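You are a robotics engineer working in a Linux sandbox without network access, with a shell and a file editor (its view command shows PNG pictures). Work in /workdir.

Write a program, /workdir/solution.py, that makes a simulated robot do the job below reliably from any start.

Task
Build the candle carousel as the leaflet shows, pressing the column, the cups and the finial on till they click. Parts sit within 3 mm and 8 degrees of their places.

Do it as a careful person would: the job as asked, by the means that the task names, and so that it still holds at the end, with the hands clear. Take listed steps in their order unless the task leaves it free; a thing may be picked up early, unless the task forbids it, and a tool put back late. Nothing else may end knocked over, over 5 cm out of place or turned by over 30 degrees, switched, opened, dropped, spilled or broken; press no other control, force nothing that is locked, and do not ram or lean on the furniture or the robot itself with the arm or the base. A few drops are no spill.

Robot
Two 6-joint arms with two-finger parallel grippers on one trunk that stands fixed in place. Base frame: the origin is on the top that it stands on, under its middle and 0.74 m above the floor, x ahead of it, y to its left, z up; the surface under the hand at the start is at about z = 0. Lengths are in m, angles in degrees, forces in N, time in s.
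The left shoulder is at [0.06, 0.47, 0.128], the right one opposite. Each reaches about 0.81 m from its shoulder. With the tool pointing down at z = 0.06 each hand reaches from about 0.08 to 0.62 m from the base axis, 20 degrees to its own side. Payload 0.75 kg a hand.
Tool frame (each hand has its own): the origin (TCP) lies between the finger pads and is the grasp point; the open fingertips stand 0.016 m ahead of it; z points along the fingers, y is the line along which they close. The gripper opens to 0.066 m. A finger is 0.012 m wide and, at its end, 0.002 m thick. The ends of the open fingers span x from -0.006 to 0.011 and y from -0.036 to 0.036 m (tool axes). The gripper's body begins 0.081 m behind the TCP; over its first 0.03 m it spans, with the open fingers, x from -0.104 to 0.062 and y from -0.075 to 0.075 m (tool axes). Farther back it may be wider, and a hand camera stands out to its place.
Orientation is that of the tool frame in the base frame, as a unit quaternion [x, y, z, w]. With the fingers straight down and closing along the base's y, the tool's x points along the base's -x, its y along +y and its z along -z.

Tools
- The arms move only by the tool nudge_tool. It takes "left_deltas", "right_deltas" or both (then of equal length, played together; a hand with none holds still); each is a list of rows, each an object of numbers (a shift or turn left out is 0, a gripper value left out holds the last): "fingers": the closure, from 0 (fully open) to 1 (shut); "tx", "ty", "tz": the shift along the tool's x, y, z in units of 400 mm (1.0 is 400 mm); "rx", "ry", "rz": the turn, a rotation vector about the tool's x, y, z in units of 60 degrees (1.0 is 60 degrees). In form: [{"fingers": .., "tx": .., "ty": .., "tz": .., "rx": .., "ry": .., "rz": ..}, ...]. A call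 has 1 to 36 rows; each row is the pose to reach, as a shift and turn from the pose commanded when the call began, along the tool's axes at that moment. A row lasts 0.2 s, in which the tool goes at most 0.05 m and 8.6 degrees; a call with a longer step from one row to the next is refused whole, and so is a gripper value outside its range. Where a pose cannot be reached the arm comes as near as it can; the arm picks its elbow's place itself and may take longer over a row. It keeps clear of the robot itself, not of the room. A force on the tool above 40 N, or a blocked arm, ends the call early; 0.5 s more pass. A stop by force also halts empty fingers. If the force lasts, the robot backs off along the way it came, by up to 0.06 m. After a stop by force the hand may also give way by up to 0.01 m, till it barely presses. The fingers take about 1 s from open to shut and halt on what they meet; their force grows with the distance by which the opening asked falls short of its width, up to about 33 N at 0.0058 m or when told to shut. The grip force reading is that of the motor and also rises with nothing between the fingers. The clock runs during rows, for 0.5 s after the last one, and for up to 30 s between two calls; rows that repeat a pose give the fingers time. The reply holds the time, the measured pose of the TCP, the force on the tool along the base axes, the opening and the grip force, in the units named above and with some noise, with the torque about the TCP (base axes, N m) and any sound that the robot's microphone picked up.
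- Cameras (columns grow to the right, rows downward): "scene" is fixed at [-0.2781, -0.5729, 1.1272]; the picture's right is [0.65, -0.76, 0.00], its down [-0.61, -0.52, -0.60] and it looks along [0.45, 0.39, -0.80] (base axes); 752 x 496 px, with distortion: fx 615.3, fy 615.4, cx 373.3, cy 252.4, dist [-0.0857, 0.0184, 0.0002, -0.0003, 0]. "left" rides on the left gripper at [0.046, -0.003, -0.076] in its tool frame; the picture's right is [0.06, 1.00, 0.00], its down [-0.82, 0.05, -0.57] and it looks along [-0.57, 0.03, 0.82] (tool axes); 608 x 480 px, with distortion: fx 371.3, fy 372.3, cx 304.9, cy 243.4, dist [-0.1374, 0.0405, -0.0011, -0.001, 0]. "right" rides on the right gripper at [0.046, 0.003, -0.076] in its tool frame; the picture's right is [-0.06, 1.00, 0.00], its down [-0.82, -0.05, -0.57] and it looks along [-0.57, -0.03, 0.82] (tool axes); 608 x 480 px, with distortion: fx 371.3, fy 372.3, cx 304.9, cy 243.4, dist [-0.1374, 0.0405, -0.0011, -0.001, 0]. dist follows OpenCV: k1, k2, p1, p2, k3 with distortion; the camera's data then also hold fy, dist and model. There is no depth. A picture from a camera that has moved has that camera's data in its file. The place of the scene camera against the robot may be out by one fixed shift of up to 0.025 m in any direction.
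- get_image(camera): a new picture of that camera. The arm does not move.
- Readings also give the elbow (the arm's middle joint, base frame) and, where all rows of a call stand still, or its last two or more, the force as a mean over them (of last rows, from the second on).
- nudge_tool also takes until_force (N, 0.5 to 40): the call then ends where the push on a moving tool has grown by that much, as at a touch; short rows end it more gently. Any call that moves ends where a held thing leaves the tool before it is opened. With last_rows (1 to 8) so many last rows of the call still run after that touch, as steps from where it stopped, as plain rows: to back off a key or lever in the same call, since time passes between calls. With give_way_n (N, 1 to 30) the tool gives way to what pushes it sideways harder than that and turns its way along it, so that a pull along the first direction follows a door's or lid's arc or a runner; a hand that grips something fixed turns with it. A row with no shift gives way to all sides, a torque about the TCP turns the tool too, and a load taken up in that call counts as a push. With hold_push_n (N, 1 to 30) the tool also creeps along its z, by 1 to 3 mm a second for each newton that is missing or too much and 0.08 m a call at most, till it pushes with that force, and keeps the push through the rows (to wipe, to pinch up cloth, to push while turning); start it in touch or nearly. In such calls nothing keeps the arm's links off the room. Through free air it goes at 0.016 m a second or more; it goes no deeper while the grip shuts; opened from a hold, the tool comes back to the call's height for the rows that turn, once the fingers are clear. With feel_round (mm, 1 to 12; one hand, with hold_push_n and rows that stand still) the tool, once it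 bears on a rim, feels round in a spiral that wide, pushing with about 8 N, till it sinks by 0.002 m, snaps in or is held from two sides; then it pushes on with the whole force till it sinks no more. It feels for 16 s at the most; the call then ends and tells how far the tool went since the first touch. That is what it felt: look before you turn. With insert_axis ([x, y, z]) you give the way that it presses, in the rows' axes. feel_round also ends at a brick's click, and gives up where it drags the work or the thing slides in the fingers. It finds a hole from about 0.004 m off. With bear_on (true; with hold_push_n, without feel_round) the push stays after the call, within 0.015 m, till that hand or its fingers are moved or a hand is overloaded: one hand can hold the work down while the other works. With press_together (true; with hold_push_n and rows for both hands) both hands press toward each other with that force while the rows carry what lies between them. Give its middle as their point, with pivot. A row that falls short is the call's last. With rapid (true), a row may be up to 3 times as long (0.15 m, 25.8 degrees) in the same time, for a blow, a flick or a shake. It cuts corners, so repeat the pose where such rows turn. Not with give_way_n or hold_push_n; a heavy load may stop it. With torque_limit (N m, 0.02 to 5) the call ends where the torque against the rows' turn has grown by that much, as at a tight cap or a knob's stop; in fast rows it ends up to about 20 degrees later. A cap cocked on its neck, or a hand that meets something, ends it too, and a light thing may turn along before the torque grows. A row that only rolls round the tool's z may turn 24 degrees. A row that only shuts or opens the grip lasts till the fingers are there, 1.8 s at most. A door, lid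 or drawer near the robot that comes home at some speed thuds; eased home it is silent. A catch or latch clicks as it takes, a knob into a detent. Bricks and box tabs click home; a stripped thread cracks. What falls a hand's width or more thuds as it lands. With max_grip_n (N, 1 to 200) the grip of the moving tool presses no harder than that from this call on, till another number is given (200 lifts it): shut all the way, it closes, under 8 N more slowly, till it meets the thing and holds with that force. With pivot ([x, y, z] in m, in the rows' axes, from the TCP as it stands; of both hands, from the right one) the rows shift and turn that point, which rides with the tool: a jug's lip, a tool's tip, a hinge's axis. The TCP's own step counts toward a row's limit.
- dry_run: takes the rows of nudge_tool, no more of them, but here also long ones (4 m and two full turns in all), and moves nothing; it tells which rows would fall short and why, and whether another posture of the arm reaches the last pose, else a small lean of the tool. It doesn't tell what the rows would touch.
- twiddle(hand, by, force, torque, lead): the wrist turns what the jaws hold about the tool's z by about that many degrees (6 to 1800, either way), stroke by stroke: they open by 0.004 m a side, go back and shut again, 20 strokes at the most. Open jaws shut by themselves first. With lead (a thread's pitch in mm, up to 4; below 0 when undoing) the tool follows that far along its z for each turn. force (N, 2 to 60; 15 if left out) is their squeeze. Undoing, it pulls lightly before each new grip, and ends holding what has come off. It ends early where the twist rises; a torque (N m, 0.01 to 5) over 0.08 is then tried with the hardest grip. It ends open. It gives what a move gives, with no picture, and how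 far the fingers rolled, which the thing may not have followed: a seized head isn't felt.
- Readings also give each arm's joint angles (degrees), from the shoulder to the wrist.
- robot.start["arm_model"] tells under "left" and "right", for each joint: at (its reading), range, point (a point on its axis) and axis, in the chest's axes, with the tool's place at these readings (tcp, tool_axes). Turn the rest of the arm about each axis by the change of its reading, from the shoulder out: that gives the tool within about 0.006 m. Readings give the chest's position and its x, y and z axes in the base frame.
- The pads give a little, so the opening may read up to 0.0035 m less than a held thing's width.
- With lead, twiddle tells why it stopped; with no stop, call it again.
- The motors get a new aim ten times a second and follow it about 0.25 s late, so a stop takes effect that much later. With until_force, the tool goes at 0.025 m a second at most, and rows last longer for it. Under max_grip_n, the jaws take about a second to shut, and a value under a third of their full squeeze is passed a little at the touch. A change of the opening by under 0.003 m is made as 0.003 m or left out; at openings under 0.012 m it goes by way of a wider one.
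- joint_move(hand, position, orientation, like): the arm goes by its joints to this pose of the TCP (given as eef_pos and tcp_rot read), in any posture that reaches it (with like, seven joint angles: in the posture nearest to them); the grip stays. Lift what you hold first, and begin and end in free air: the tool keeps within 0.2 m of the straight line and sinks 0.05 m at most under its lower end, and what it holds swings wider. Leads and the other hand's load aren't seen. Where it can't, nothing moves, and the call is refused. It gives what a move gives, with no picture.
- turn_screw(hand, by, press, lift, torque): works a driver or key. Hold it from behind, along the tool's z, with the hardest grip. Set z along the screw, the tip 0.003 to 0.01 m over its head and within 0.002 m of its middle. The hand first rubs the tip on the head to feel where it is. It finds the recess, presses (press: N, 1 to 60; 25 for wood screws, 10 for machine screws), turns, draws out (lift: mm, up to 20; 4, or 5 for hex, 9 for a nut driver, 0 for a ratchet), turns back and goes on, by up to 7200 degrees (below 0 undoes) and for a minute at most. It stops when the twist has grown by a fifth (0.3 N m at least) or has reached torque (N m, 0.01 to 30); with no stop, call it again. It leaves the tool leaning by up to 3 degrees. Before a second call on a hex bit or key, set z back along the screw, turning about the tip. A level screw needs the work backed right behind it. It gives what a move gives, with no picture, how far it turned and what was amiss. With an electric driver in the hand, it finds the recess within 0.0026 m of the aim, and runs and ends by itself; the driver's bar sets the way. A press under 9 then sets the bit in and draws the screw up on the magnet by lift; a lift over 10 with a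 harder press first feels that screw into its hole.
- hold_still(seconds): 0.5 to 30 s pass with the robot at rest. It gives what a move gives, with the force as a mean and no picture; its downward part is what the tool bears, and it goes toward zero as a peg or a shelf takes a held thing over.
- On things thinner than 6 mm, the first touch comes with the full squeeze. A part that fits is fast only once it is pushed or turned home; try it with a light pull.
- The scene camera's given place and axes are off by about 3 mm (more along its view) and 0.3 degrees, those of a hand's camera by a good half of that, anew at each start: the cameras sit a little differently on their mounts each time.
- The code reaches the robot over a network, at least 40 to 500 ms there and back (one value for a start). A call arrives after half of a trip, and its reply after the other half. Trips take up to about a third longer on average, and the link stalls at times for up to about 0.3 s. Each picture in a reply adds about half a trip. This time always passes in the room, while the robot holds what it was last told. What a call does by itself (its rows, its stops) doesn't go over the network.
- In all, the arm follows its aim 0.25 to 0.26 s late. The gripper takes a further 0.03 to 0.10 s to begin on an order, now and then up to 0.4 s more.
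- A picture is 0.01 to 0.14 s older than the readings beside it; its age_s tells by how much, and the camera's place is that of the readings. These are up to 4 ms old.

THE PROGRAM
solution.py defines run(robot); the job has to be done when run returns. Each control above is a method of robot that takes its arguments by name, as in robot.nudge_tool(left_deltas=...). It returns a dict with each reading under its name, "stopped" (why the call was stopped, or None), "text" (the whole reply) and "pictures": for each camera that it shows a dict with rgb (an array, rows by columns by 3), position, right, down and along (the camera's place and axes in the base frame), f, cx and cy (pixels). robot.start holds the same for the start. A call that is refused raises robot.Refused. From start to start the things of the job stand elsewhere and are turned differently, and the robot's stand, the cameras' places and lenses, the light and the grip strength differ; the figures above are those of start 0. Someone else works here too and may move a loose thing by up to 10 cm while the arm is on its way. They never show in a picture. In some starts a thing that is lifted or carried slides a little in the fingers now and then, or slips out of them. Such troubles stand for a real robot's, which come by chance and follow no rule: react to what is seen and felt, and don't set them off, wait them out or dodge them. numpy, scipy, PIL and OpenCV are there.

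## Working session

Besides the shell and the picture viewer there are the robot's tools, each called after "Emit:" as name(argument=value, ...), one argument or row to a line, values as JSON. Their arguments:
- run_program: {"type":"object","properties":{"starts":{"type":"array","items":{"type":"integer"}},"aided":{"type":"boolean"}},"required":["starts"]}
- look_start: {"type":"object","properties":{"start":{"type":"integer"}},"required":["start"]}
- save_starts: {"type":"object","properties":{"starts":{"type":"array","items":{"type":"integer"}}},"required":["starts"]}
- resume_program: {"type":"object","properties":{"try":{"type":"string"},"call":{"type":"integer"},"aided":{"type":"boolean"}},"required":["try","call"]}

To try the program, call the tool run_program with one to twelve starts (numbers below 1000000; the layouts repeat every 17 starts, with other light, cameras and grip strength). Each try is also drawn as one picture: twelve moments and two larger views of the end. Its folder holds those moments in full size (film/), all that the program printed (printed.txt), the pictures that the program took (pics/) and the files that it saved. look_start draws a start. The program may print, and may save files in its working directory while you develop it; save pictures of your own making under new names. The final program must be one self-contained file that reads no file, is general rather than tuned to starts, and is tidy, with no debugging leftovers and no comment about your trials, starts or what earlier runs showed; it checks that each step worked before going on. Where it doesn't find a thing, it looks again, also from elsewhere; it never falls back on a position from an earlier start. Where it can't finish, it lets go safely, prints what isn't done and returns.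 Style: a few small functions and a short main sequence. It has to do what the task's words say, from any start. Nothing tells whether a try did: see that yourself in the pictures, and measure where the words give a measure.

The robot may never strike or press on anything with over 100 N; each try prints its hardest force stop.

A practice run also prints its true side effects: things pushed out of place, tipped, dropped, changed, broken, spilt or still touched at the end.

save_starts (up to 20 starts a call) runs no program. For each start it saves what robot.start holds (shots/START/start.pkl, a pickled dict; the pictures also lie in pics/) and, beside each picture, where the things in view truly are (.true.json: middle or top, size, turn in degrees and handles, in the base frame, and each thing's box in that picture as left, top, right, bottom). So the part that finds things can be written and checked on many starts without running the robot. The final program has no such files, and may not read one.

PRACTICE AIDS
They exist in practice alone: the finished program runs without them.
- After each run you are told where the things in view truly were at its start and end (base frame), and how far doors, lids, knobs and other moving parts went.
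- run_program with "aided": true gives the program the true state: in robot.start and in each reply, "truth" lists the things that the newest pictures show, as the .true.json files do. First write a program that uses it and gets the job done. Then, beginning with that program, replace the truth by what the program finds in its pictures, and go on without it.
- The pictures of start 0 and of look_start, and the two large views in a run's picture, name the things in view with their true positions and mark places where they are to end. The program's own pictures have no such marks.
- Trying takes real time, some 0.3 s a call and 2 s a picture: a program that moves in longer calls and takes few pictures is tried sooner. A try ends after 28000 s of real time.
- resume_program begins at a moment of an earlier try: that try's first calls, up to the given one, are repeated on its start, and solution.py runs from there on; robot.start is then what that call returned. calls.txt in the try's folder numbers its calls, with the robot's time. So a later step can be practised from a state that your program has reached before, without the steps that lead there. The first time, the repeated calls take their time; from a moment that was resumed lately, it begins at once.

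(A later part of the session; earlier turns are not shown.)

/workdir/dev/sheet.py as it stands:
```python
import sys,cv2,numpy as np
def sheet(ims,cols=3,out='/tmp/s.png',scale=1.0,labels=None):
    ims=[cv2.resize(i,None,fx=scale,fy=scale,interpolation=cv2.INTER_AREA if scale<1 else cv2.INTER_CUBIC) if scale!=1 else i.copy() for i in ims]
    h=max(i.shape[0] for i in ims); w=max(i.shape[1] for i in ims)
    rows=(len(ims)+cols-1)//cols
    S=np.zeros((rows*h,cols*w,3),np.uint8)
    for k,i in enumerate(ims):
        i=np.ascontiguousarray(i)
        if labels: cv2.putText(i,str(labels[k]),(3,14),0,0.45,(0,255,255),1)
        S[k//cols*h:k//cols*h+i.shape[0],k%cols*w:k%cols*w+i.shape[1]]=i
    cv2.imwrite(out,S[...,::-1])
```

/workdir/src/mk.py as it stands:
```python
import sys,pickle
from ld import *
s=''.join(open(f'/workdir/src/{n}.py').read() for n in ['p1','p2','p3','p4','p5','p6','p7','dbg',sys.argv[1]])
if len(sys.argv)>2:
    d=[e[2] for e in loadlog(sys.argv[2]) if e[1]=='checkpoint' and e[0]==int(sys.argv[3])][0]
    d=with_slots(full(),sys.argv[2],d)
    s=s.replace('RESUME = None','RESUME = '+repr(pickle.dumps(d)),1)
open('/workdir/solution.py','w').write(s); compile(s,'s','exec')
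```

```bash
cd /workdir/src; cat p6.py p7.py
```

```text
# --------------------------------------------------------- looking closely

NEAR_REACHES = (16, 10, 6, 4, 3, 2, 2)          # how far edges are sought in close views, pixels, round by round
HOST_SPREAD = {STAR: (3, 3, 1, 0.1, 0.1, 2), CUP: (0.7, 0.7, 0.3, 0.5, 0.5, 0),
               COLUMN: (0.5, 0.5, 0.5, 1, 1, 0), HUB: (1.5, 1.5, 1.5, 2, 2, 10), SLOT: (3, 3, 0.5, 0, 0, 1)}


def open_wide(arm, relief):
    """Opens the fingers as far as there is room, for a better view."""
    for opening in (0.066, 0.054, 0.044):
        if relief.admits(arm, arm.joints(), opening, 3 * TIGHT)[0]:
            return arm.set_opening(opening)


def refit(shop, part, views):
    """Updates a loose part's pose from close by; it counts as missing if the last picture lacks it."""
    screens = shop.pieces([part])
    pose, _, _ = fit_pose(views, part.kind, part.pose, FAMILIAR, NEAR_REACHES, screens)
    _, share, shown = fit_pose(views[-1:], part.kind, pose, FAMILIAR, (3, 2), screens)
    say("refit", part.kind.name, f"{share:.2f} {shown:.2f}", (pose - part.pose)[:3, 3] / MM, show(pose), draw=(views[-1], part.kind, pose))
    if share < 0.55:
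        shop.loose.remove(part)
        raise Setback(f"a {part.kind.name} is not where it was")
    part.pose = loose_part(part.kind, pose).pose


def refit_host(shop, host, views):
    """Updates the pose of a built part together with all that rides on it."""
    fan = shop.steps[3][0]
    group = [part for part in shop.built + shop.slots if part.rides_on(host) and part.rides_on(fan) == (host is fan)]
    frame, fits = host.pose, []
    for swing in sorted(range(-180, 180, 12), key=abs) if host.kind is HUB else (0,):
        start = frame @ turn("z", swing) @ inv(frame)
        change, share, shown = fit_outlines(views, [(part.kind, start @ part.pose) for part in group], frame,
                                            HOST_SPREAD[host.kind], NEAR_REACHES[1:], shop.pieces(group), 3)
        fits.append((share - abs(swing) / 2000, shown, change @ start @ host.pose))
        if share > 0.62:
            break
    share, shown, pose = max(fits, key=lambda fit: fit[0])
    say("host", host.kind.name, f"{share:.2f} {shown:.2f}", (pose - host.pose)[:3, 3] / MM, show(pose), len(fits), draw=(views[-1], host.kind, pose))
    if share < 0.45 and shown > 0.05:
        raise Setback(f"the {host.kind.name} is not where it was")
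    host.pose = pose


def squared(kind, held):
    """The pose in the hand that a part takes when the pads close on it."""
    axis = held[:3, 2]
    swing = np.cross(axis, axis * [1, 0, 1] / norm(axis[::2]))
    centre = apply(held, apply(inv(held), [PAD]) * [0, 0, 1])[0]
    held = shift(*centre * [1, 0, 1]) @ motion(np.r_[0, 0, 0, np.degrees(swing)]) @ shift(*-centre) @ held
    return held @ turn("z", wrap(heading(held[1, :2]), 90)) if kind is VANE else held


def has_load(arm):
    return arm.read("opening") > HANDLING[arm.load.kind].width - 6 * MM


def check_hold(arm):
    """Measures how the load lies in the hand; gives the picture with the load masked."""
    kind = arm.load.kind
    if not has_load(arm):
        raise Setback(f"the {kind.name} is not in the hand")
    view, fits, held = arm.look(), [], squared(kind, arm.load.pose)
    tool = view.pose @ inv(arm.lens())
    frame = tool @ shift(*PAD) @ turn("y", np.degrees(np.arctan2(held[0, 2], held[2, 2])))
    for slide, swing in itertools.product((0, -5, 5, -10, 10, 16, -16, 22), (0, 12, -12, 25, -25)):
        pose = frame @ shift(z=slide * MM) @ turn("y", swing) @ inv(frame) @ tool @ held
        spread = (1.5, 0.2, 1.5, 0.7, 3, 1 if kind.period else 0)
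        change, share, shown = fit_outlines([view], [(kind, pose)], frame, spread, NEAR_REACHES)
        fits.append((share - 0.12 * bool(fits), change @ pose))
        if fits[-1][0] > 0.75:
            break
    share, pose = max(fits, key=lambda fit: fit[0])
    say("hold", kind.name, f"{share:.2f} {shown:.2f} {len(fits)} open {arm.read('opening')}", (inv(tool) @ pose - held)[:3, 3] / MM, rotation_vector(inv(tool) @ pose @ inv(held)), draw=(view, kind, pose))
    arm.load.pose = inv(tool) @ pose
    for piece in placed(pose, kind.pieces):
        view.hide(piece)
    return view


def sits_in(seat, pose, leeway):
    off = inv(seat.pose) @ pose
    return norm(off[:3, 3]) < leeway and tilt(off) < 10


def examine(shop, seat, views, leeway):
    """Notes whether a part sits in this seat, lies there amiss or is not there."""
    screens = shop.pieces([seat])
    pose, share, shown = fit_pose(views, seat.kind, seat.pose, FAMILIAR, NEAR_REACHES, screens)
    say("examine", seat.kind.name, f"{share:.2f} {shown:.2f}", (inv(seat.pose) @ pose)[:3, 3] / MM, f"{tilt(inv(seat.pose) @ pose):.1f}", draw=(views[-1], seat.kind, pose))
    there = share > (0.4 if seat in shop.built else 0.62)
    amiss = HANDLING[seat.kind].clicks or not sits_in(seat, pose, leeway)
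    if shown > 0.2 and seat in shop.built and (not there or (amiss and share > 0.62)):
        shop.built.remove(seat)
    if shown > 0.2 and there and shop.missing(seat.kind) and seat not in shop.built:
        shop.loose.append(loose_part(seat.kind, pose)) if amiss else shop.built.append(seat)


# ------------------------------------------------------- taking and fitting

CAPTURE = 1.6 * MM      # how far a peg may be off its hole
OVERSHOOT = 7 * MM      # how far the hand may pass its goal before the part is taken to have slid in it
HARDEST_PUSH = 32       # newtons
FORK, FORK_OPENING = np.array([0.0028, 0, 0.006]), 0.013    # where the finial's tip lies between pressing fingers


def nearest_grip(part, tool, grip):
    """The tool pose for a grip, turned about a round part's axis to lie nearest to the given one."""
    tools = part.pose @ turn("z", np.arange(0, 360, part.kind.period or 1)) @ grip
    return tools[norm(rotation_vector(inv(tool) @ tools), axis=1).argmin()]


def close_in(arm, tool):
    arm.settle(tool @ shift(z=-0.017), within=1.5 * MM)
    arm.glide(tool @ shift(z=-0.003), 0.25)
    arm.settle(tool, within=0.8 * MM)
    if norm((arm.tool() - tool)[:3, 3]) > 4 * MM:
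        raise Setback(f"the {arm.side} hand does not get to its place")


def take(shop, arm, part, grip):
    """Picks a loose part up."""
    tool = part.pose @ grip
    travel(arm, shop.relief(), arm.solve(tool @ shift(z=-STAND_OFF)))
    open_wide(arm, shop.relief([part], part.floor()))
    views = [arm.look()]
    refit(shop, part, views)
    arm.set_opening(HANDLING[part.kind].width + SLACK)
    arm.glide(nearest_grip(part, tool, grip) @ shift(z=-0.022))
    refit(shop, part, views + [arm.look()])
    tool = nearest_grip(part, tool, grip)
    close_in(arm, tool)
    say("grasp err", (inv(tool) @ arm.tool())[:3, 3] / MM, arm.read("wrist_force"), arm.joints())
    shop.loose.remove(part)
    arm.load, arm.clicked = Part(part.kind, squared(part.kind, inv(arm.tool()) @ part.pose)), False
    arm.set_opening(0)
    arm.glide(shift(z=LIFT) @ tool, 0.25)


def withdraw(arm):
    """Draws the hand back along its fingers, as far as the arm lets it."""
    tools = np.array([arm.tool() @ shift(z=-share * STAND_OFF) for share in np.linspace(1, 0.3, 8)])
    arm.glide(tools[in_range(arm.solve(tools), 2).argmax()], 0.3)


def let_go(arm, relief):
    opening, arm.load = HANDLING[arm.load.kind].width + SLACK, None
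    arm.set_opening(opening if relief.admits(arm, arm.joints(), opening, 0)[0] else opening - SLACK / 2)
    withdraw(arm)


def best_place(shop, arm, places):
    """The first of these places that the arm can bring its load to, with the handiest turn about its axis."""
    for place in places:
        costs, spins = placing_costs(shop, arm, place)
        if np.isfinite(costs.min()):
            return place, spins[costs.argmin()]
    raise Setback(f"the {arm.load.kind.name} cannot be set down as it is held")


def spy_on_host(shop, arm, seat, tool, view):
    """Moves to where the camera sees the seat and its host past the fingers and the load."""
    steps = shop.dice.uniform([-70, -90, -90, 0, -35, 0], [20, 90, 20, 0, 15, 0], (600, 6)) * shop.dice.random((600, 1))
    tools = np.array([tool @ motion(step * [MM, MM, MM, 1, 1, 1]) for step in steps])
    rim = apply(seat.pose, np.r_[ring(0.016, 0, 12), ring(0.004, HANDLING[seat.kind].entry, 12)])
    host, relief, joints, merit = seat.host.skin()[::5], shop.relief(), arm.solve(tools), -norm(steps, axis=1) / 400
    for index, camera in enumerate(tools @ arm.lens()):
        view.pose = camera
        merit[index] += 0.7 * view.shows(view.project(rim)).mean() + view.shows(view.project(host)).mean()
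    merit[~relief.admits(arm, joints, arm.read("opening"), ROOMY, arm.load.skin())] = -np.inf
    if np.isinf(merit.max()):
        raise Setback(f"the seat of the {seat.kind.name} cannot be looked at")
    travel(arm, relief, joints[merit.argmax()])


def sink(arm, how, tip, goal):
    """Lowers a point of the tool to the goal, steering while it is free and pressing where it is held up.

    Gives how far above the goal it ends, and where it first touched."""
    def gap():
        return apply(arm.tool(), [tip])[0] - goal

    plunge, height = arm.plunger(tip), gap()[2]
    depth, aside, force, touch, waits = 0, np.zeros(2), 0, None, 4
    while not arm.clicked and arm.read("wrist_force")[2] < HARDEST_PUSH and gap()[2] > -OVERSHOOT:
        held_up = depth - (height - gap()[2]) > 4.5 * MM
        if touch is None and (held_up or gap()[2] < how.entry - MM):
            touch = gap()[:2]
        if touch is None:
            aside -= 0.7 * gap()[:2]
        if held_up:
            force += 2.5
        elif touch is None and waits and gap()[2] < how.entry + 5 * MM and norm(gap()[:2]) > 0.7 * MM:
            waits -= 1
        else:
            depth += 2.5 * MM
        under_way = gap()[2] < how.inside and (how.clicks or gap()[2] > 1.5 * MM)
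        if force > how.pushes[bool(under_way)]:
            break
        plunge(depth, aside, force)
        say(f"  down {depth / MM:.1f} {force:.0f}", gap() / MM, arm.read("wrist_force"))
    end = gap()
    say("end", end / MM, arm.read("wrist_force")[2], arm.clicked)
    arm.relax()
    return end[2], end[:2] if touch is None else touch


def entry_pose(seat):
    """The pose in which a part is pushed into its seat; the hub tips toward a vane that bears on it."""
    if seat.kind is not VANE:
        return seat.pose
    return shift(*seat.pose[:3, 3]) @ turn("z", heading(seat.pose[:, 0])) @ turn("y", DROOP)


def insert(shop, arm, seat, spin):
    """Tries spot after spot round the seat, the likeliest first, till the load goes in."""
    def caught(spot):
        return np.exp(-(norm(spots - spot, axis=1) / CAPTURE) ** 4)

    how, foot = HANDLING[seat.kind], np.array([0, 0, seat.kind.corners[:, 2].min()])
    spots = np.mgrid[-4:4.1:0.5, -4:4.1:0.5].reshape(2, -1).T * MM
    sight = (seat.pose @ spin)[:2, :3] @ (foot - apply(inv(arm.load.pose), [CAMERA])[0]) / 0.11
    odds = np.exp(-norm(spots - 0.5 * np.outer(spots @ sight, sight) / max(sight @ sight, 1), axis=1) / (1.3 * MM))
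    for _ in range(7):
        arm.glide(shift(z=how.entry + 12 * MM) @ entry_pose(seat) @ spin @ inv(arm.load.pose), 0.25)
        view = check_hold(arm)
        if seat.host.kind is HUB:
            refit_host(shop, seat.host, [view])
        spot = max(spots, key=lambda spot: caught(spot) @ odds)
        pose, tip = entry_pose(seat) @ spin, apply(arm.load.pose, [foot])[0]
        goal = apply(seat.pose, [foot + [0, 0, how.entry]])[0] + [*spot, -how.entry]
        hover = shift(*goal + [0, 0, how.entry + 10 * MM] - apply(pose, [foot])[0]) @ pose
        arm.settle(hover @ inv(arm.load.pose), tip, MM)
        say("hover", spot / MM, (apply(arm.tool(), [tip])[0] - goal) / MM, arm.joints())
        height, touch = sink(arm, how, tip, goal)
        entered = -OVERSHOOT < height < how.inside
        say("touch", seat.kind.name, arm.clicked or entered and (not how.clicks or seat.kind is FINIAL), touch / MM)
        if arm.clicked if seat.kind in (COLUMN, CUP) else entered:
            return
        if not entered:
            odds *= 1 - 0.93 * caught(spot + touch)
    raise Setback(f"the {seat.kind.name} does not go into its seat")


def fit(shop, arm, seat, spin, view):
    """Carries the load to a seat, puts it in, lets go and looks whether it sits there."""
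    spy_on_host(shop, arm, seat, shift(z=LIFT) @ seat.pose @ spin @ inv(arm.load.pose), view)
    views = [check_hold(arm)]
    if seat.host.kind in (CUP, COLUMN):
        refit_host(shop, shop.star, views)
    refit_host(shop, seat.host, views)
    travel(arm, shop.relief(), arm.reach(shift(z=LIFT) @ seat.pose @ spin @ inv(arm.load.pose)))
    insert(shop, arm, seat, spin)
    if seat not in sum(shop.steps, []) or (seat.kind is FINIAL and not arm.clicked):
        shop.loose.append(Part(seat.kind, seat.pose))
        return let_go(arm, shop.relief(shop.loose[-1:]))
    shop.built.append(seat)
    let_go(arm, shop.relief([seat]))
    open_wide(arm, shop.relief())
    views = [arm.look()]
    if seat.kind in (HUB, VANE):
        refit_host(shop, seat if seat.kind is HUB else seat.host, views)
    if not arm.clicked:
        examine(shop, seat, views, 5 * MM)
    if seat not in shop.built:
        raise Setback(f"the {seat.kind.name} did not stay in its seat")


def lay_down(shop, arm, place, spin):
    """Sets the load down on the board and notes how it lies."""
    tool = place.pose @ spin @ inv(arm.load.pose)
    travel(arm, shop.relief(), arm.reach(shift(z=LIFT) @ tool))
    arm.glide(shift(z=12 * MM) @ tool, 0.25)
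    check_hold(arm)
    sink(arm, Handling((), 0, (), 0, 0, (0, 0)), arm.load.middle(), place.middle())
    let_go(arm, shop.relief(floor=0))
    shop.loose.append(place)
    open_wide(arm, shop.relief())
    refit(shop, place, [arm.look()])


def deliver(shop, arm, places):
    """Brings the load to the first of these places that it can go to, or else to any free place."""
    view = check_hold(arm)
    place, spin = best_place(shop, arm, itertools.chain(places, shop.stands(arm.load.kind), resting_places(shop, arm.load)))
    say("to", show(place.pose), bool(place.host))
    fit(shop, arm, place, spin, view) if place.host else lay_down(shop, arm, place, spin)


def move(shop, part, place, number, grip):
    arm = shop.arms[number]
    say("MOVE", part.kind.name, arm.side, "from", show(part.pose), "to", show(place.pose), bool(place.host), "lean", round(np.degrees(np.arctan2(-grip[2, 0], -grip[2, 2]))))
    shop.use(arm)
    take(shop, arm, part, grip)
    deliver(shop, arm, [place])


def press_finial(shop, finial, seat):
    """Presses the finial, which stands on its pin, till it clicks: the fingers bear on its cone like a fork."""
    leans = np.array([[0], [73], [-73], [66], [-66], [59], [-59]])
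    forks = shift(z=0.034) @ pointing_down(np.arange(0, 360, 15), leans) @ shift(*-FORK)
    costs = np.array([awkwardness(arm, shop.relief([finial]), FINIAL, seat.pose @ forks) for arm in shop.arms])
    costs += np.minimum(abs(leans), 73 - abs(leans)) / 14 + shop.stumbles * shop.dice.random(costs.shape)
    if np.isinf(costs.min()):
        raise Setback("no hand can press the finial")
    number, *best = np.unravel_index(costs.argmin(), costs.shape)
    arm, fork = shop.arms[number], seat.pose @ forks[tuple(best)]
    say("PRESS", arm.side, leans[best[0]], costs.min(), show(fork))
    shop.use(arm)
    travel(arm, shop.relief(), arm.solve(fork @ shift(z=-STAND_OFF)))
    open_wide(arm, shop.relief())
    refit(shop, finial, [arm.look()])
    if not sits_in(seat, finial.pose, 8 * MM):
        raise Setback("the finial does not stand on its pin")
    fork, arm.clicked = shift(*(finial.pose - seat.pose)[:2, 3]) @ fork, False
    arm.glide(shift(z=0.022) @ fork, 0.25)
    arm.settle(shift(z=0.02) @ fork, FORK, MM)
    arm.set_opening(FORK_OPENING)
    with contextlib.suppress(Setback):
        sink(arm, Handling((), 0, (), 0.006, 0, (45, 45)), FORK, apply(fork, [FORK])[0])
    if arm.clicked:
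        shop.loose.remove(finial)
        shop.built.append(seat)
    arm.set_opening(HANDLING[FINIAL].width + SLACK)
    withdraw(arm)
    if not arm.clicked:
        raise Setback("the finial does not click")


def turn_fan(shop, hub, angle):
    """Turns the hub, by sixty degrees at the most, with a vane that lies loosely between the fingers."""
    axis, options, play = shift(*hub.pose[:3, 3]), [], np.sign(angle) * 9
    arc = axis @ turn("z", np.linspace(0, np.clip(angle, -60, 60) + play, 8)) @ inv(axis)
    astride = grips(VANE)[0][:, 0, ::2][grips(VANE)[1][:, ::2] < UNFIT]
    vanes = [part for part in shop.built if part.host is hub]
    for vane, arm in itertools.product(vanes, [arm for arm in shop.arms if not arm.load]):
        tools = arc[:, None] @ vane.pose @ astride
        joints, relief = arm.solve(tools), shop.relief(vanes)
        costs = awkwardness(arm, shop.relief([vane]), VANE, tools[0]) + awkwardness(arm, relief, VANE, tools[-1])
        costs[~(in_range(joints).all(0) & (abs(np.diff(joints, axis=0)).max((0, 2)) < 25))] = np.inf
        options.append((costs.min(), arm, vane, astride[costs.argmin()]))
    cost, arm, vane, grip = min(options, key=lambda option: option[0], default=[np.inf] * 4)
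    if np.isinf(cost):
        raise Setback("no hand can turn the hub")
    say("TURN", angle, cost, arm.side, show(vane.pose))
    shop.use(arm)
    travel(arm, shop.relief(), arm.solve(vane.pose @ grip @ shift(z=-STAND_OFF)))
    open_wide(arm, shop.relief())
    refit_host(shop, hub, [arm.look()])
    arm.set_opening(0.022)
    arm.glide(vane.pose @ grip @ shift(z=-0.022))
    close_in(arm, vane.pose @ grip)
    arc = arc[:2 + np.cumprod(in_range(arm.solve(arc[2:] @ vane.pose @ grip @ shift(z=-STAND_OFF)))).sum()]
    arm.follow(arm.reach(arc[1:] @ vane.pose @ grip), 0.25, rest=1)
    hub.pose = arc[-1] @ hub.pose @ turn("z", -play)
    withdraw(arm)
    open_wide(arm, shop.relief())
    refit_host(shop, hub, [arm.look()])


# ------------------------------------------------------------------ the job

PATIENCE = 8        # setbacks in a row after which the work is given up


def prepare(shop):
    """Calibrates the arms and finds the star base and the parts."""
    high = shop.lookout()
    for arm in shop.arms:
        travel(arm, high, PARKED)
    shop.star.pose = calibrate(shop.arms, high)
    shop.built, shop.kit, shop.trouble_spot = [shop.star], shop.star.pose[:2, 3], None
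    search(shop)
    shop.racks = racks_under(shop.loose)
    shop.slots = slots_under(shop.loose)
    say(show(shop.star.pose), {kind.name: shop.missing(kind) for kind in STOCK}, [arm.jaws[:3, 3] / MM for arm in shop.arms])


def back_off(shop, arm):
    """Takes the arm out of the work; it keeps its load unless that is lost or has clicked home."""
    shop.trouble_spot = arm.tool()[:3, 3]
    if arm.load:
        arm.set_opening(0)
        if arm.clicked and HANDLING[arm.load.kind].clicks:
            seats = [seat for seat in shop.free(sum(shop.steps, [])) if seat.kind is arm.load.kind]
            shop.built.append(min(seats, key=lambda seat: norm(seat.middle() - shop.trouble_spot)))
            let_go(arm, shop.relief(shop.built[-1:]))
        elif not has_load(arm):
            arm.set_opening(HANDLING[arm.load.kind].width + SLACK / 2)
            arm.load = None
    for up, back in [(LIFT, 0), (LIFT, 0.02)] if arm.load else [(0, 0.03), (LIFT, 0)]:
        if not shop.relief().admits(arm, arm.joints(), arm.read("opening"), ROOMY, arm.load and arm.load.skin())[0]:
            with contextlib.suppress(Setback):
                arm.glide(shift(z=up) @ arm.tool() @ shift(z=-back), 0.25)
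    travel(arm, shop.relief(), PARKED)
    if not arm.load:
        arm.set_opening(0.066)


def find_star(shop, views):
    """Measures the star base where it was, or else where it has been moved to."""
    with contextlib.suppress(Setback):
        return refit_host(shop, shop.star, views)
    found = [sighting for view in views for sighting in sightings(view, STAR, STAR.rests, BOARD)]
    for pose in confirmed(views, STAR, found):
        yaw = heading(shop.star.pose[:, 0])
        shop.star.pose = shift(*pose[:2, 3], BOARD) @ turn("z", yaw + wrap(heading(pose[:, 0]) - yaw, 72))
        return refit_host(shop, shop.star, views)
    raise Setback("the star base is not to be seen")


def inspect(shop):
    """Looks at the carousel from both sides and notes what sits on it."""
    top = max(part.skin()[:, 2].max() for part in shop.built)
    point = np.r_[shop.star.pose[:2, 3], max(0.04, top - 0.1)]
    sides = (1, -1) if shop.busy is shop.arms[0] else (-1, 1)
    views = [shop.look(point + [0, 0.02 * side, 0], 2 * shop.stumbles + (side < 0), side) for side in sides]
    find_star(shop, views)
    for seats in shop.steps:
        for seat in seats:
            if seat.kind is HUB and seat in shop.built:
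                with contextlib.suppress(Setback):
                    refit_host(shop, seat, views)
            bare = not any(part.host is seat for part in shop.built)
            if bare and not (seat in shop.built and HANDLING[seat.kind].clicks):
                examine(shop, seat, views, 10 * MM)
        if shop.free(seats):
            break


def advance(shop, seats):
    """Makes the next move toward filling these seats."""
    if seats[0].kind is VANE and len(seats) < STOCK[VANE] and (angle := fan_turn(shop, seats)):
        return turn_fan(shop, seats[0].host, angle)
    for arm in shop.arms:
        if arm.load:
            shop.use(arm)
            return deliver(shop, arm, [seat for seat in seats if seat.kind is arm.load.kind and shop.stumbles % 3])
    for finial in shop.due(FINIAL):
        if seats[0].kind is FINIAL and sits_in(seats[0], finial.pose, 8 * MM):
            return press_finial(shop, finial, seats[0])
    move(shop, *next_move(shop, seats))


def build(shop):
    """Works through the leaflet's steps from where the work stands, and checks the result."""
    for seats in shop.steps:
        if shop.free(seats) and seats[0].kind in (CUP, CANDLE, HUB) and not any(arm.load for arm in shop.arms):
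            for early in finial_moves(shop):
                move(shop, *early)
        for _ in range(4 * len(seats) + 4):
            if count := len(shop.free(seats)):
                advance(shop, shop.free(seats))
                shop.stumbles *= len(shop.free(seats)) == count
                checkpoint(shop)
        if shop.free(seats):
            raise Setback(f"the moves do not bring the {seats[0].kind.name} to its seat")
    inspect(shop)
    if shop.free(sum(shop.steps, [])):
        raise Setback("a part has left its seat")


def take_stock(shop):
    """Finds out how things stand, at the start or after a setback."""
    if not shop.built:
        return prepare(shop)
    if shop.busy:
        back_off(shop, shop.busy)
    inspect(shop)
    search(shop)


def finish(shop, troubles):
    """Sets down what is still held, takes the hands clear and tells what is not done."""
    for arm in shop.arms:
        with contextlib.suppress(*troubles):
            shop.use(arm)
            back_off(shop, arm)
            if arm.load:
                deliver(shop, arm, [])
                back_off(shop, arm)
    undone = [seat.kind.name for seat in shop.free(sum(shop.steps, []))]
    print("Not fitted: " + ", ".join(undone) if undone else "The carousel is built.")


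def run(robot):
    shop, troubles = Workshop(robot), (Setback, robot.Refused)
    while shop.stumbles < PATIENCE:
        try:
            take_stock(shop)
            build(shop)
            break
        except troubles as trouble:
            print("Setback:", trouble)
            say("SETBACK", trouble)
            shop.stumbles += 1
    finish(shop, troubles)
```

```bash
cd /workdir; ls runs | tail -30; cat src/ld.py; cat sy; cat st; cat src/ed.py
```

```text
020_start355
021_start340
022_start340
023_start340
024_start340
025_start358
025_start359
025_start360
025_start361
025_start363
025_start364
025_start366
025_start367
025_start368
025_start369
025_start370
025_start373
026_start368
027_start374
027_start375
027_start376
027_start379
027_start380
027_start381
027_start382
027_start383
027_start385
027_start386
027_start388
027_start389
import pickle, json, glob, sys, cv2, numpy as np, types
sys.path.insert(0,'/workdir/dev')
from sheet import sheet
np.set_printoptions(precision=2, suppress=True, linewidth=220)
def lib(*names):
    m = types.ModuleType("lib"); sys.modules["lib"] = m; exec(compile(''.join(open(f'/workdir/src/{n}.py').read() for n in names), 'lib', 'exec'), m.__dict__); return m
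def rundir(run): return sorted(glob.glob(f'/workdir/runs/{run}*'))[0]
def loadlog(run): return pickle.load(open(rundir(run) + '/log.pkl', 'rb'))
def picture(run, n, side):
    b = f'{rundir(run)}/pics/{n:03d}_{side}'
    p = json.load(open(b + '.json')); p['rgb'] = cv2.imread(b + '.png')[..., ::-1].copy(); return p
JAWS = {}
for k, x in {('start0','left'):(0.05,0.55,0.04),('start0','right'):(1.46,0,0.58)}.items(): JAWS[k]=np.eye(4); JAWS[k][:3,3]=np.array(x)/1000
def views(run, m):
    """Rebuilds the logged views with the poses that the run had."""
    L = loadlog(run); files = sorted((f for f in glob.glob(rundir(run) + '/pics/*.png') if not f.split('/')[-1].startswith('000')), key=lambda f: int(f.split('/')[-1].split('_')[0]))
    recs = [e for e in L if e[1] == 'view']; files = files[len(files) - len(recs):]
    class Lazy:
        def __len__(s): return len(recs)
        def n(s, n): return s[[e[0] for e in recs].index(n)]
        def info(s): return [(e[0], e[2].get('tag')) for e in recs]
        def __getitem__(s, k):
            n, _, d, _ = recs[k]; f = files[k]
            p = json.load(open(f[:-4] + '.json')); p['rgb'] = cv2.imread(f)[..., ::-1].copy()
            a = m.Arm.__new__(m.Arm); a.side = d['side']; a.sign = -1 if a.side == 'left' else 1
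            a.shoulder = m.shift(0.06, -0.47 * a.sign, 0.128); a.mount = d['mount']; a.errors = d['errors']; a.jaws = d.get('jaws', JAWS.get((run.split('_')[1], a.side), np.eye(4))); a.reply = {a.side + '_opening': d['opening'], a.side + '_eef_pos': [0, 0, 0], a.side + '_tcp_rot': [0, 0, 0, 1]}; a.zero = np.zeros(3)
            v = m.View(p, a); v.arm = a; v.n = n; v.d = d; v.picture = p; return v
    return Lazy()
def truths(run):
    seen={}
    for e in loadlog(run):
        if e[1]=='get_image':
            for t in e[3].get('truth') or []: seen[(t['name'],tuple(t['centre']))]=t
    return list(seen.values())
RUNS=['008_start103']+['009_start%d'%s for s in (206,224,242,260,278,296,314,332)]
def overlay(m,v,kind,pose,im=None,col=(0,80,255)):
    im=v.rgb.copy() if im is None else im
    for P in (kind.pieces,kind.bright,kind.dark):
        for u in v.project(m.outline(v,m.placed(pose,P),4)[0]): cv2.circle(im,(int(u[0]*8),int(u[1]*8)),6,col,-1,cv2.LINE_AA,3)
    return im
def zoom(m,v,items,centre,half,out=300):
    uv=v.project(np.array(centre)); r=half/np.linalg.norm(np.array(centre)-v.pose[:3,3])*v.focal; s=out/2/r
    A=np.array([[s,0,out/2-s*uv[0]],[0,s,out/2-s*uv[1]]]); im=cv2.warpAffine(v.rgb,A,(out,out),flags=cv2.INTER_CUBIC)
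    for kind,pose in items:
        for P in (kind.pieces,kind.bright,kind.dark):
            U=v.project(m.outline(v,m.placed(pose,P),max(1.5,6/s))[0])
            for u,ok in zip(U@A[:,:2].T+A[:,2],v.shows(U)):
                if abs(u).max()<5000: cv2.circle(im,(int(u[0]*8),int(u[1]*8)),7,(0,80,255) if ok else (120,120,160),-1,cv2.LINE_AA,3)
    return im
def toframe(m,r):
    import re
    s=[t for t in truths(r) if t['name']=='star base'][0]['centre']; s=np.array([s[0]-.01,s[1],.012])
    l=open(rundir(r)+'/say.txt').readline(); p=np.array(re.search(r'\] \[(.*?)\]',l).group(1).split(),float)/1000; yaw=float(re.search(r'yaw (\S+)',l).group(1))
    return m.shift(*p)@m.turn('z',yaw)@m.shift(*-s)
def state(m,run,n,start=0):
    class R: pass
    R.start=pickle.load(open('/workdir/shots/0/start.pkl','rb'))
    shop=m.Workshop(R); d=[e[2] for e in loadlog(run) if e[1]=='checkpoint' and e[0]==n][0]; m.restore(shop,with_slots(m,run,d)); return shop
def full():
    import os; os.chdir('/tmp')
    m=lib('p1','p2','p3','p4','p5','p6','p7','dbg'); m.say=lambda *a,**k:None; return m
def with_slots(m,run,d):
    if 'slots' not in d:
        first=[e[2] for e in loadlog(run) if e[1]=='checkpoint'][0]
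        d['slots']=[p.pose for p in m.slots_under([m.Part(m.KINDS[k],p) for k,p in first['loose']])]
        for r in d['racks']: r[:,2]=np.minimum(r[:,2],.038)
    return d
#!/usr/bin/env python3
"""sy run from to [exclude-regex] [include-regex]"""
import sys,re,glob
f=sorted(glob.glob(f'/workdir/runs/{sys.argv[1]}*'))[0]+'/say.txt'; a,b=int(sys.argv[2]),int(sys.argv[3])
ex='stops so far.*N\'\\]$|checkpoint'+('|'+sys.argv[4] if len(sys.argv)>4 and sys.argv[4] else '')
for l in open(f):
    m=re.match(r'\[(\d+) \d+s\] (.*)',l)
    if not m: print(l.rstrip()[:160]); continue
    if a<=int(m[1])<=b and (not re.search(ex,m[2]) or 'heard' in l or 'stopped' in l) and (len(sys.argv)<6 or re.search(sys.argv[5],m[2])):
        t=re.sub(r'\s+',' ',m[2]).replace('[ ','[').replace(' ]',']').replace('NOTE nudge_tool ','').replace('. ',' ').replace('.]',']')
        t=re.sub(r'(\d\d\d|\d\d)\.\d+',r'\1',t); t=re.sub(r'; the commanded pose.*|\(the readings.*','',t)
        print(m[1],t[:150])
#!/usr/bin/env python3
"""st run [kind]: insertion statistics"""
import sys,re,glob,collections
tot=collections.defaultdict(list)
for d in sorted(glob.glob(f'/workdir/runs/{sys.argv[1]}*')):
  line=collections.defaultdict(str)
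  for l in open(d+'/say.txt'):
    m=re.match(r'\[(\d+) \d+s\] (.*)',l)
    if not m: continue
    n,t=int(m[1]),m[2]; nums=lambda s:[float(x) for x in re.findall(r'-?\d+\.?\d*',s)]
    if t.startswith('end'): end=nums(t); ck=t.split()[-1]=='True'
    if t.startswith('touch'):
        w=t.split(); ok=w[2]=='True'; line[w[1]]+='+' if ok else '-'; tot[w[1]].append((ok,end))
        if sys.argv[2:]==[w[1]] and (not ok or len(sys.argv)>3): print(d[-3:],n,w[2],end,ck)
  print(d[-3:],' '.join(f'{k[:3]} {v}' for k,v in line.items()))
import numpy as np
np.set_printoptions(precision=1,suppress=True)
for k,v in tot.items():
    g=np.array([e for ok,e in v if ok]); print(k,len(g),'of',len(v),'xy rms',np.sqrt((g[:,:2]**2).sum(1).mean()).round(1),'z',np.percentile(g[:,2],[0,10,50,90,100]),'F',np.percentile(g[:,3],[0,50,100]))
def ed(f,*pairs):
    s=open(f'/workdir/src/{f}.py').read()
    for old,new in zip(pairs[::2],pairs[1::2]):
        assert s.count(old)==1,(f,s.count(old),old)
        s=s.replace(old,new)
    open(f'/workdir/src/{f}.py','w').write(s)
```

```bash
cd /workdir; ./sy 027_start386 900 1100 | cut -c1-220 | head -90
```

```text
904 refit vane 0.37 0.99 [0.4 5 2] [365 188 29] t37@55 y-18
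904 SETBACK a vane is not where it was
914 host star base 0.83 0.46 [1.4 -0.1 -2.9] [335 11 11] t0.1@-19 y0.3 1
914 examine candle 0.93 0.42 [-0.4 0.6 -0.1] 0.6
914 examine candle 0.71 0.34 [1.1 0.8 0.4] 1.2
914 examine candle 0.94 0.34 [-0.1 0.1 -0] 0.3
914 examine candle 0.90 0.41 [-0.6 0.2 0.1] 0.2
914 examine candle 0.93 0.31 [0.3 0.8 0.1] 1.7
914 host hub 0.69 0.69 [-1.6 1 3.1] [334 11 186] t2.3@45 y-54 1
914 examine vane 0.90 0.66 [0 -0.1 0] 1.2
914 examine vane 0.88 0.87 [-0.6 -0 0.5] 1.2
914 examine vane 0.95 0.78 [-0.5 -0.6 1.1] 2.4
914 examine vane 0.86 0.67 [-0.1 0 0.1] 0.1
914 examine vane 0.05 0.86 [2.6 0.2 -3] 2.5
914 examine vane 0.19 0.69 [-4.9 -4.3 -2] 4.7
919 search [0.4 0.2 0] 0 [] ['[365 196 18] t88@73 y-16']
923 search [0.4 0.2 0] 3 [] ['[365 195 18] t88@73 y-16']
923 MOVE vane left from [409 312 40] t2.7@-1 y0.1 to [310 -5.8 205] t0.5@161 y-144 True lean 30
928 refit vane 0.92 0.91 [-0 1.5 -0.4] [409 313 39] t3.4@-9 y0.5
931 refit vane 0.90 0.79 [-0.2 1.4 -1.6] [409 315 38] t2.1@22 y-1.1
935 grasp err [-0.1 0.1 -0.4] [-1.6, 0.7, -0.6] [36 22 94 -22 82 131]
938 hold vane 0.94 0.53 1 open 0.0107 [0.7 0.1 -1.2] [-0 -0.5 -0.5]
938 to [310 -5.8 205] t0.5@161 y-144 True
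941 hold vane 0.90 0.53 1 open 0.0107 [0.3 0.4 -0.8] [-0.3 -0.2 -0.2]
941 host hub 0.64 0.23 [1.3 0.3 0.4] [336 11 186] t2.9@36 y-55 1
944 hold vane 0.90 0.53 1 open 0.0107 [0 0.4 -0.1] [-0.5 -0.1 -0.3]
944 host hub 0.65 0.12 [-0.8 0.2 0.5] [335 12 187] t2.8@41 y-55 1
944 hover [0 0] [0.8 0.2 27] [65 16 64 -8.2 69 10]
945  down 2.5 0 [-0.5 -0.5 24] [2.2, -5.0, 1.8]
946  down 5.0 0 [0.1 -0.4 22] [1.3, -3.3, 0.7]
947  down 7.5 0 [0.3 0.2 19] [2.3, -5.2, 1.2]
948  down 10 0 [0.5 -0.2 15] [2.4, -5.6, 1.6]
949  down 12 0 [-0.3 -0.8 12] [2.7, -4.8, 2.2]
950  down 15 0 [-0.9 0.6 9] [2.6, -5.2, 1.6]
951  down 17 0 [-0.9 0.6 6.9] [2.3, -4.8, 2.1]
952  down 20 0 [-1 0.3 4.3] [2.3, -4.8, 2.0]
953  down 22 0 [-0.9 0.6 1.6] [2.9, -5.2, 1.2]
954  down 25 0 [-1.1 1.2 -1] [1.8, -6.0, 2.0]
955  down 27 0 [-1 1.3 -3] [2.3, -5.8, 2.2]
956  down 30 0 [-0.9 1.1 -3.4] [2.0, -3.8, 1.5]
957  down 32 0 [-1 1.1 -3.6] [2.2, -5.6, 3.5]
958  down 35 0 [-1 1.1 -3.7] [2.0, -5.0, 4.2]
959  down 37 0 [-1.1 1.2 -3.4] [2.5, -6.1, 5.6]
960  down 37 2 [-1.1 1.5 -3.4] [1.4, -3.9, 6.1]
960 end [-1.1 1.5 -3.4] 6.1 False
961 touch vane True [-0.3 -0.8]
965 host hub 0.72 0.39 [1.3 -1 -0.6] [336 11 186] t2.0@130 y-60 2
965 examine vane 0.96 0.88 [0.5 0.8 -0.5] 0.4
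965 detour inf 101 4
965 SETBACK no hand can bring a vane to its seat
975 host star base 0.85 0.43 [0.2 -0.1 -0.1] [335 11 11] t0.1@-10 y0.4 1
975 examine candle 0.97 0.38 [-0.3 0.1 -0.1] 0.4
975 examine candle 1.00 0.24 [-0.6 2.4 -0.1] 1.0
975 examine candle 0.97 0.33 [0 0 -0] 0.1
975 examine candle 0.90 0.40 [-1.7 1.4 -0.7] 1.0
975 examine candle 0.94 0.33 [0.5 0.9 0.1] 1.4
975 host hub 0.77 0.69 [-1 0.1 0.2] [335 11 186] t2.2@143 y-60 1
975 examine vane 0.94 0.66 [-0.1 -0.2 -0.1] 1.8
975 examine vane 0.84 0.89 [-0.6 0.1 0.4] 1.3
975 examine vane 0.95 0.78 [-0.4 -0.2 0.4] 1.1
975 examine vane 0.99 0.63 [0.5 0.1 -0.2] 0.1
975 examine vane 0.97 0.89 [0.6 -0.1 0.3] 1.4
975 examine vane 0.17 0.72 [-2.9 -1.6 2] 1.4
975 detour inf 101 0
975 SETBACK no hand can bring a vane to its seat
983 host star base 0.77 0.56 [-0.2 0.5 1.7] [335 12 13] t0.1@135 y0.2 1
983 examine candle 0.91 0.52 [0.4 -1 -1.5] 0.5
983 examine candle 0.96 0.62 [0.2 -0.3 0.2] 1.0
983 examine candle 0.91 0.76 [-0.6 -2.9 -0.7] 2.2
983 examine candle 0.88 0.50 [-1.1 -0.1 0.6] 0.8
983 examine candle 0.91 0.39 [1 0.7 0.5] 1.3
983 host hub 0.80 0.67 [0.5 -0.5 -1.3] [335 11 186] t2.0@142 y-60 1
983 examine vane 0.91 0.82 [-0.1 -0.5 0] 1.6
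983 examine vane 0.88 0.65 [0.1 -0.4 -1.1] 0.4
983 examine vane 0.99 0.81 [0 0.2 0.3] 0.4
983 examine vane 0.94 0.53 [0.7 -0.3 0] 1.3
983 examine vane 0.89 0.84 [-0.6 0.1 -0.1] 0.2
983 examine vane 0.22 0.64 [3.6 0.9 -0.8] 4.2
983 detour 33 101 2
983 MOVE vane left from [365 195 18] t88@73 y-16 to [510 184 27] t38@-82 y-155 False lean 90
987 refit vane 0.93 0.99 [0.7 -0 0.4] [366 195 19] t89@74 y-16
990 refit vane 0.92 0.93 [0.1 0 -0.1] [366 195 18] t89@73 y-16
993 grasp err [0.4 -0.1 0.3] [0.0, 0.4, 0.4] [41 12 111 -5.9 46 118]
996 hold vane 0.91 0.72 1 open 0.011 [0.9 0.1 -1.5] [0.3 -0.3 -0.4]
996 to [510 184 27] t38@-82 y-155 False
1000 hold vane 0.88 0.73 1 open 0.0107 [-0.2 0 0.6] [0.3 -0.2 -0.3]
1001  down 2.5 0 [2.1 -2.3 11] [-1.5, -0.2, 0.6]
1002  down 5.0 0 [1 -1.3 8.7] [-1.0, 0.7, 0.5]
1003  down 7.5 0 [1 -1.1 8.3] [1.2, -0.6, 1.5]
1004  down 10 0 [-0.1 -1 4.5] [0.1, -0.5, 0.7]
```

```bash
cd /workdir/src; export OMP_NUM_THREADS=1; python mk.py x3 027_start386 965
```

```text
(no output)
```

Emit:
resume_program(
  try="027_start386",
  call=965,
)

```text
start 386: the program ran to its end; ended at 1728 s after 243 calls; force stops 0; side effects: none; picture: runs/028_start386/film.png
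truly, at the start (base frame, m): star base middle [0.337, 0.008, 0.03], turned -90.0 degrees; carousel candle middle [0.303, 0.371, 0.059], turned -90.0 degrees; carousel candle middle [0.303, 0.327, 0.059], turned -90.0 degrees; carousel candle middle [0.303, 0.283, 0.059], turned -90.0 degrees; carousel candle middle [0.303, 0.239, 0.059], turned -90.0 degrees; carousel candle middle [0.303, 0.195, 0.059], turned -90.0 degrees; fan hub middle [0.468, -0.127, 0.033], turned -90.0 degrees; fan vane middle [0.443, 0.37, 0.041], turned 0.0 degrees; fan vane middle [0.443, 0.308, 0.041], turned 0.0 degrees; fan vane middle [0.443, 0.246, 0.041], turned 0.0 degrees; fan vane middle [0.443, -0.23, 0.041], turned 0.0 degrees; fan vane middle [0.443, -0.292, 0.04], turned 0.0 degrees; fan vane middle [0.443, -0.354, 0.041], turned 0.0 degrees; centre column middle [0.484, 0.172, 0.027], turned -110.0 degrees; candle cup middle [0.2, -0.333, 0.018], turned -102.0 degrees; candle cup middle [0.32, -0.184, 0.027], turned 95.0 degrees
truly, at the end (base frame, m): star base middle [0.337, 0.008, 0.03], turned -90.0 degrees; carousel candle middle [0.26, -0.04, 0.087], turned -62.0 degrees; carousel candle middle [0.412, 0.008, 0.086], turned 50.0 degrees; carousel candle middle [0.354, 0.089, 0.087], turned -19.0 degrees; carousel candle middle [0.26, 0.057, 0.086], turned 170.0 degrees; carousel candle middle [0.355, -0.07, 0.087], turned -82.0 degrees; fan hub middle [0.328, 0.008, 0.207], turned -95.0 degrees; fan vane middle [0.263, -0.022, 0.205], turned -155.0 degrees; fan vane middle [0.269, 0.049, 0.205], turned 145.0 degrees; fan vane middle [0.386, -0.032, 0.206], turned -35.0 degrees; fan vane middle [0.322, -0.063, 0.205], turned -95.0 degrees; fan vane middle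 [0.334, 0.079, 0.206], turned 85.0 degrees; fan vane middle [0.392, 0.038, 0.206], turned 25.0 degrees; centre column middle [0.328, 0.008, 0.124], turned 42.0 degrees; candle cup middle [0.412, 0.009, 0.049], turned 131.0 degrees; candle cup middle [0.354, 0.088, 0.049], turned -154.0 degrees
The carousel is built.
```

```bash
cd /workdir; ./sy 028_start386 0 3000 'down|examine candle' | cut -c1-200 | head -90
```

```text
966 detour 31 101 5
966 MOVE vane left from [365 195 18] t88@73 y-16 to [484 221 18] t90@178 y88 False lean 90
970 refit vane 0.96 1.00 [0.4 -0.1 0.5] [366 195 19] t89@74 y-16
973 refit vane 0.91 0.94 [0.1 0 0] [366 195 19] t89@73 y-16
974 grasp err [-0.3 0.1 -1.7] [0.3, 0.1, 1.7] [41 12 111 -6 46 118]
977 hold vane 0.90 0.75 1 open 0.0107 [1.1 0.2 -0.8] [-0 -0.1 0]
977 to [484 221 18] t90@178 y88 False
982 hold vane 0.93 0.75 1 open 0.0107 [0 0.2 0.1] [-0.2 -0 -0.1]
989 end [0.3 0.4 1.8] 9.1 False
994 refit vane 0.94 0.99 [-0.1 0.1 0.2] [484 221 18] t90@178 y88
994 detour 22 101 10
994 MOVE vane left from [484 221 18] t90@178 y88 to [409 312 40] t2.6@-180 y-179 True lean 68
997 refit vane 0.91 0.99 [0.4 0.2 -1.1] [485 221 17] t90@178 y87
1000 refit vane 0.88 0.97 [-0.2 -0.2 1.1] [485 221 18] t90@178 y87
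1003 grasp err [-0.5 0.3 -0.4] [-2.5, 0.8, 2.5] [41 22 99 -29 48 -124]
1006 hold vane 0.95 0.76 1 open 0.0107 [0.4 0.2 -1.8] [-0.3 -0.1 -0.1]
1006 to [409 312 40] t2.6@-180 y-179 True
1009 hold vane 0.96 0.75 1 open 0.0107 [0 -0 -0.2] [-0.6 -0.1 -0.1]
1009 host rack slot 0.64 0.98 [-1.7 2.3 -0.2] [407 314 40] t0.0@0 y-0.0 1
1012 hold vane 0.79 0.76 3 open 0.0107 [-0 0.2 0.1] [-0.5 0.2 -0.1]
1013 hover [0 0] [-0.3 -0.4 24] [-6.1 17 119 70 78 -140]
1021 end [1.6 -0.3 12] 10 False
1022 touch vane False [1.7 0.8]
1024 hold vane 0.70 0.30 40 open 0.0107 [-0.1 0.1 -3] [-1.4 2.9 -0.4]
1025 hover [-0.5 -0.5] [-0.2 -0.4 24] [-6.1 19 120 72 79 -141]
1036 end [-0.2 -0.3 15] 8.9 False
1037 touch vane False [-0.2 -0.2]
1039 hold vane 0.72 0.30 40 open 0.0107 [0.1 0.1 -0.5] [-1.8 -0 -0.2]
1040 hover [-0.5 2] [-0.6 0.1 27] [-6.6 19 119 71 81 -141]
1058 end [0.6 1.1 5.9] 14 False
1059 touch vane True [1.2 -0.1]
1061 TURN -60 0.14225150141924547 left [309 27 203] t4.5@141 y149
1065 host hub 0.87 0.63 [0.3 0.3 0] [336 11 186] t2.5@123 y-60 1
1078 host hub 0.75 0.63 [-2 -0.1 -0.3] [334 10 186] t3.1@12 y-121 1
1078 MOVE vane left from [407 314 40] t2.6@180 y180 to [308 -4 205] t0.9@-39 y-151 True lean 30
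1081 refit vane 0.94 0.89 [0.2 -2.7 -2] [407 311 38] t1.8@-53 y177
1084 refit vane 0.87 0.68 [0.3 2 2.2] [408 313 40] t1.4@-85 y178
1095 grasp err [0.6 -0.4 1.3] [-0.5, 0.6, 0.9] [9.5 8.8 114 35 57 -102]
1098 hold vane 0.86 0.53 1 open 0.011 [-0.3 0.1 1] [-0.1 -0.9 -0.4]
1098 to [308 -4 205] t0.9@-39 y-151 True
1101 hold vane 0.89 0.61 1 open 0.0107 [1.8 0.6 3.7] [-1.3 0.2 -0.2]
1101 host hub 0.66 0.29 [0.5 1.6 1.4] [335 12 187] t2.5@-9 y-120 1
1104 hold vane 0.89 0.60 1 open 0.0107 [-0.2 0.5 0.6] [-0.9 0.4 -0.1]
1104 host hub 0.61 0.12 [-0.4 -0.3 -0.6] [335 12 186] t2.2@5 y-120 30
1106 hover [0 0] [-0.2 -0.4 26] [63 14 68 -2.8 66 1.7]
1125 end [-0.1 1.8 -2.9] 6.7 False
1126 touch vane True [0.1 0]
1130 host hub 0.72 0.41 [1.8 -0.2 -0.3] [336 11 186] t2.8@-167 y-124 1
1130 examine vane 0.95 0.87 [0.2 0.7 -0.7] 0.3
1130 MOVE finial left from [478 84 23] t84@91 y91 to [335 11 220] t2.8@-167 y-124 True lean 45
1134 refit finial 1.00 0.99 [0.3 0.5 0.6] [478 85 23] t85@91 y87
1137 refit finial 1.00 0.99 [0 -0.1 -0.3] [478 85 23] t85@91 y87
1147 grasp err [0 -0.1 -1.1] [-1.1, 1.4, 0.7] [29 33 87 50 47 88]
1150 hold finial 0.97 0.67 1 open 0.0203 [-0.6 0.1 0.3] [0.1 -0.9 -0.1]
1150 to [335 11 220] t2.8@-167 y-124 True
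1153 hold finial 0.97 0.67 1 open 0.0203 [-0.5 0.2 0.7] [-0 -2.1 0]
1153 host hub 0.78 0.15 [-0.1 1.2 0.8] [336 13 187] t2.6@-156 y-124 1
1156 hold finial 0.97 0.68 1 open 0.0203 [-0 0.2 0.1] [-0 0.6 0]
1156 host hub 0.74 0.15 [0.1 -0.4 0.1] [336 12 187] t2.6@-158 y-124 1
1158 hover [0 0] [0.8 0.4 18] [75 28 51 -44 90 76]
1168 end [0 0.4 1] 5.0 False
1169 touch finial True [0.4 0.8]
1171 PRESS left [-73] 0.15084387915900813 [337 16 254] t109@-124 y-128
1175 refit finial 0.99 0.99 [0.3 0.3 1.2] [335 12 222] t1.6@-140 y-124
1191 ['heard: snap']
1191 end [-0.2 0.4 0.8] 10 True
1201 host star base 0.75 0.28 [-0.4 -0 0.2] [334 11 11] t0.1@-8 y0.5 1
1201 host hub 0.79 0.69 [-1.6 -1 -1.8] [334 11 186] t0.5@165 y-124 1
1201 examine vane 0.96 0.82 [-0.5 -0.1 1] 1.0
1201 examine vane 0.94 0.85 [-0.4 0.2 0.1] 0.3
1201 examine vane 0.95 0.62 [-0.2 -0.6 0.9] 1.3
1201 examine vane 0.89 0.81 [-0.8 -0.7 3.2] 2.1
1201 examine vane 0.93 0.53 [0.2 0.2 -0.4] 0.4
1201 examine vane 0.88 0.84 [-0 -0.2 0.6] 1.7
```

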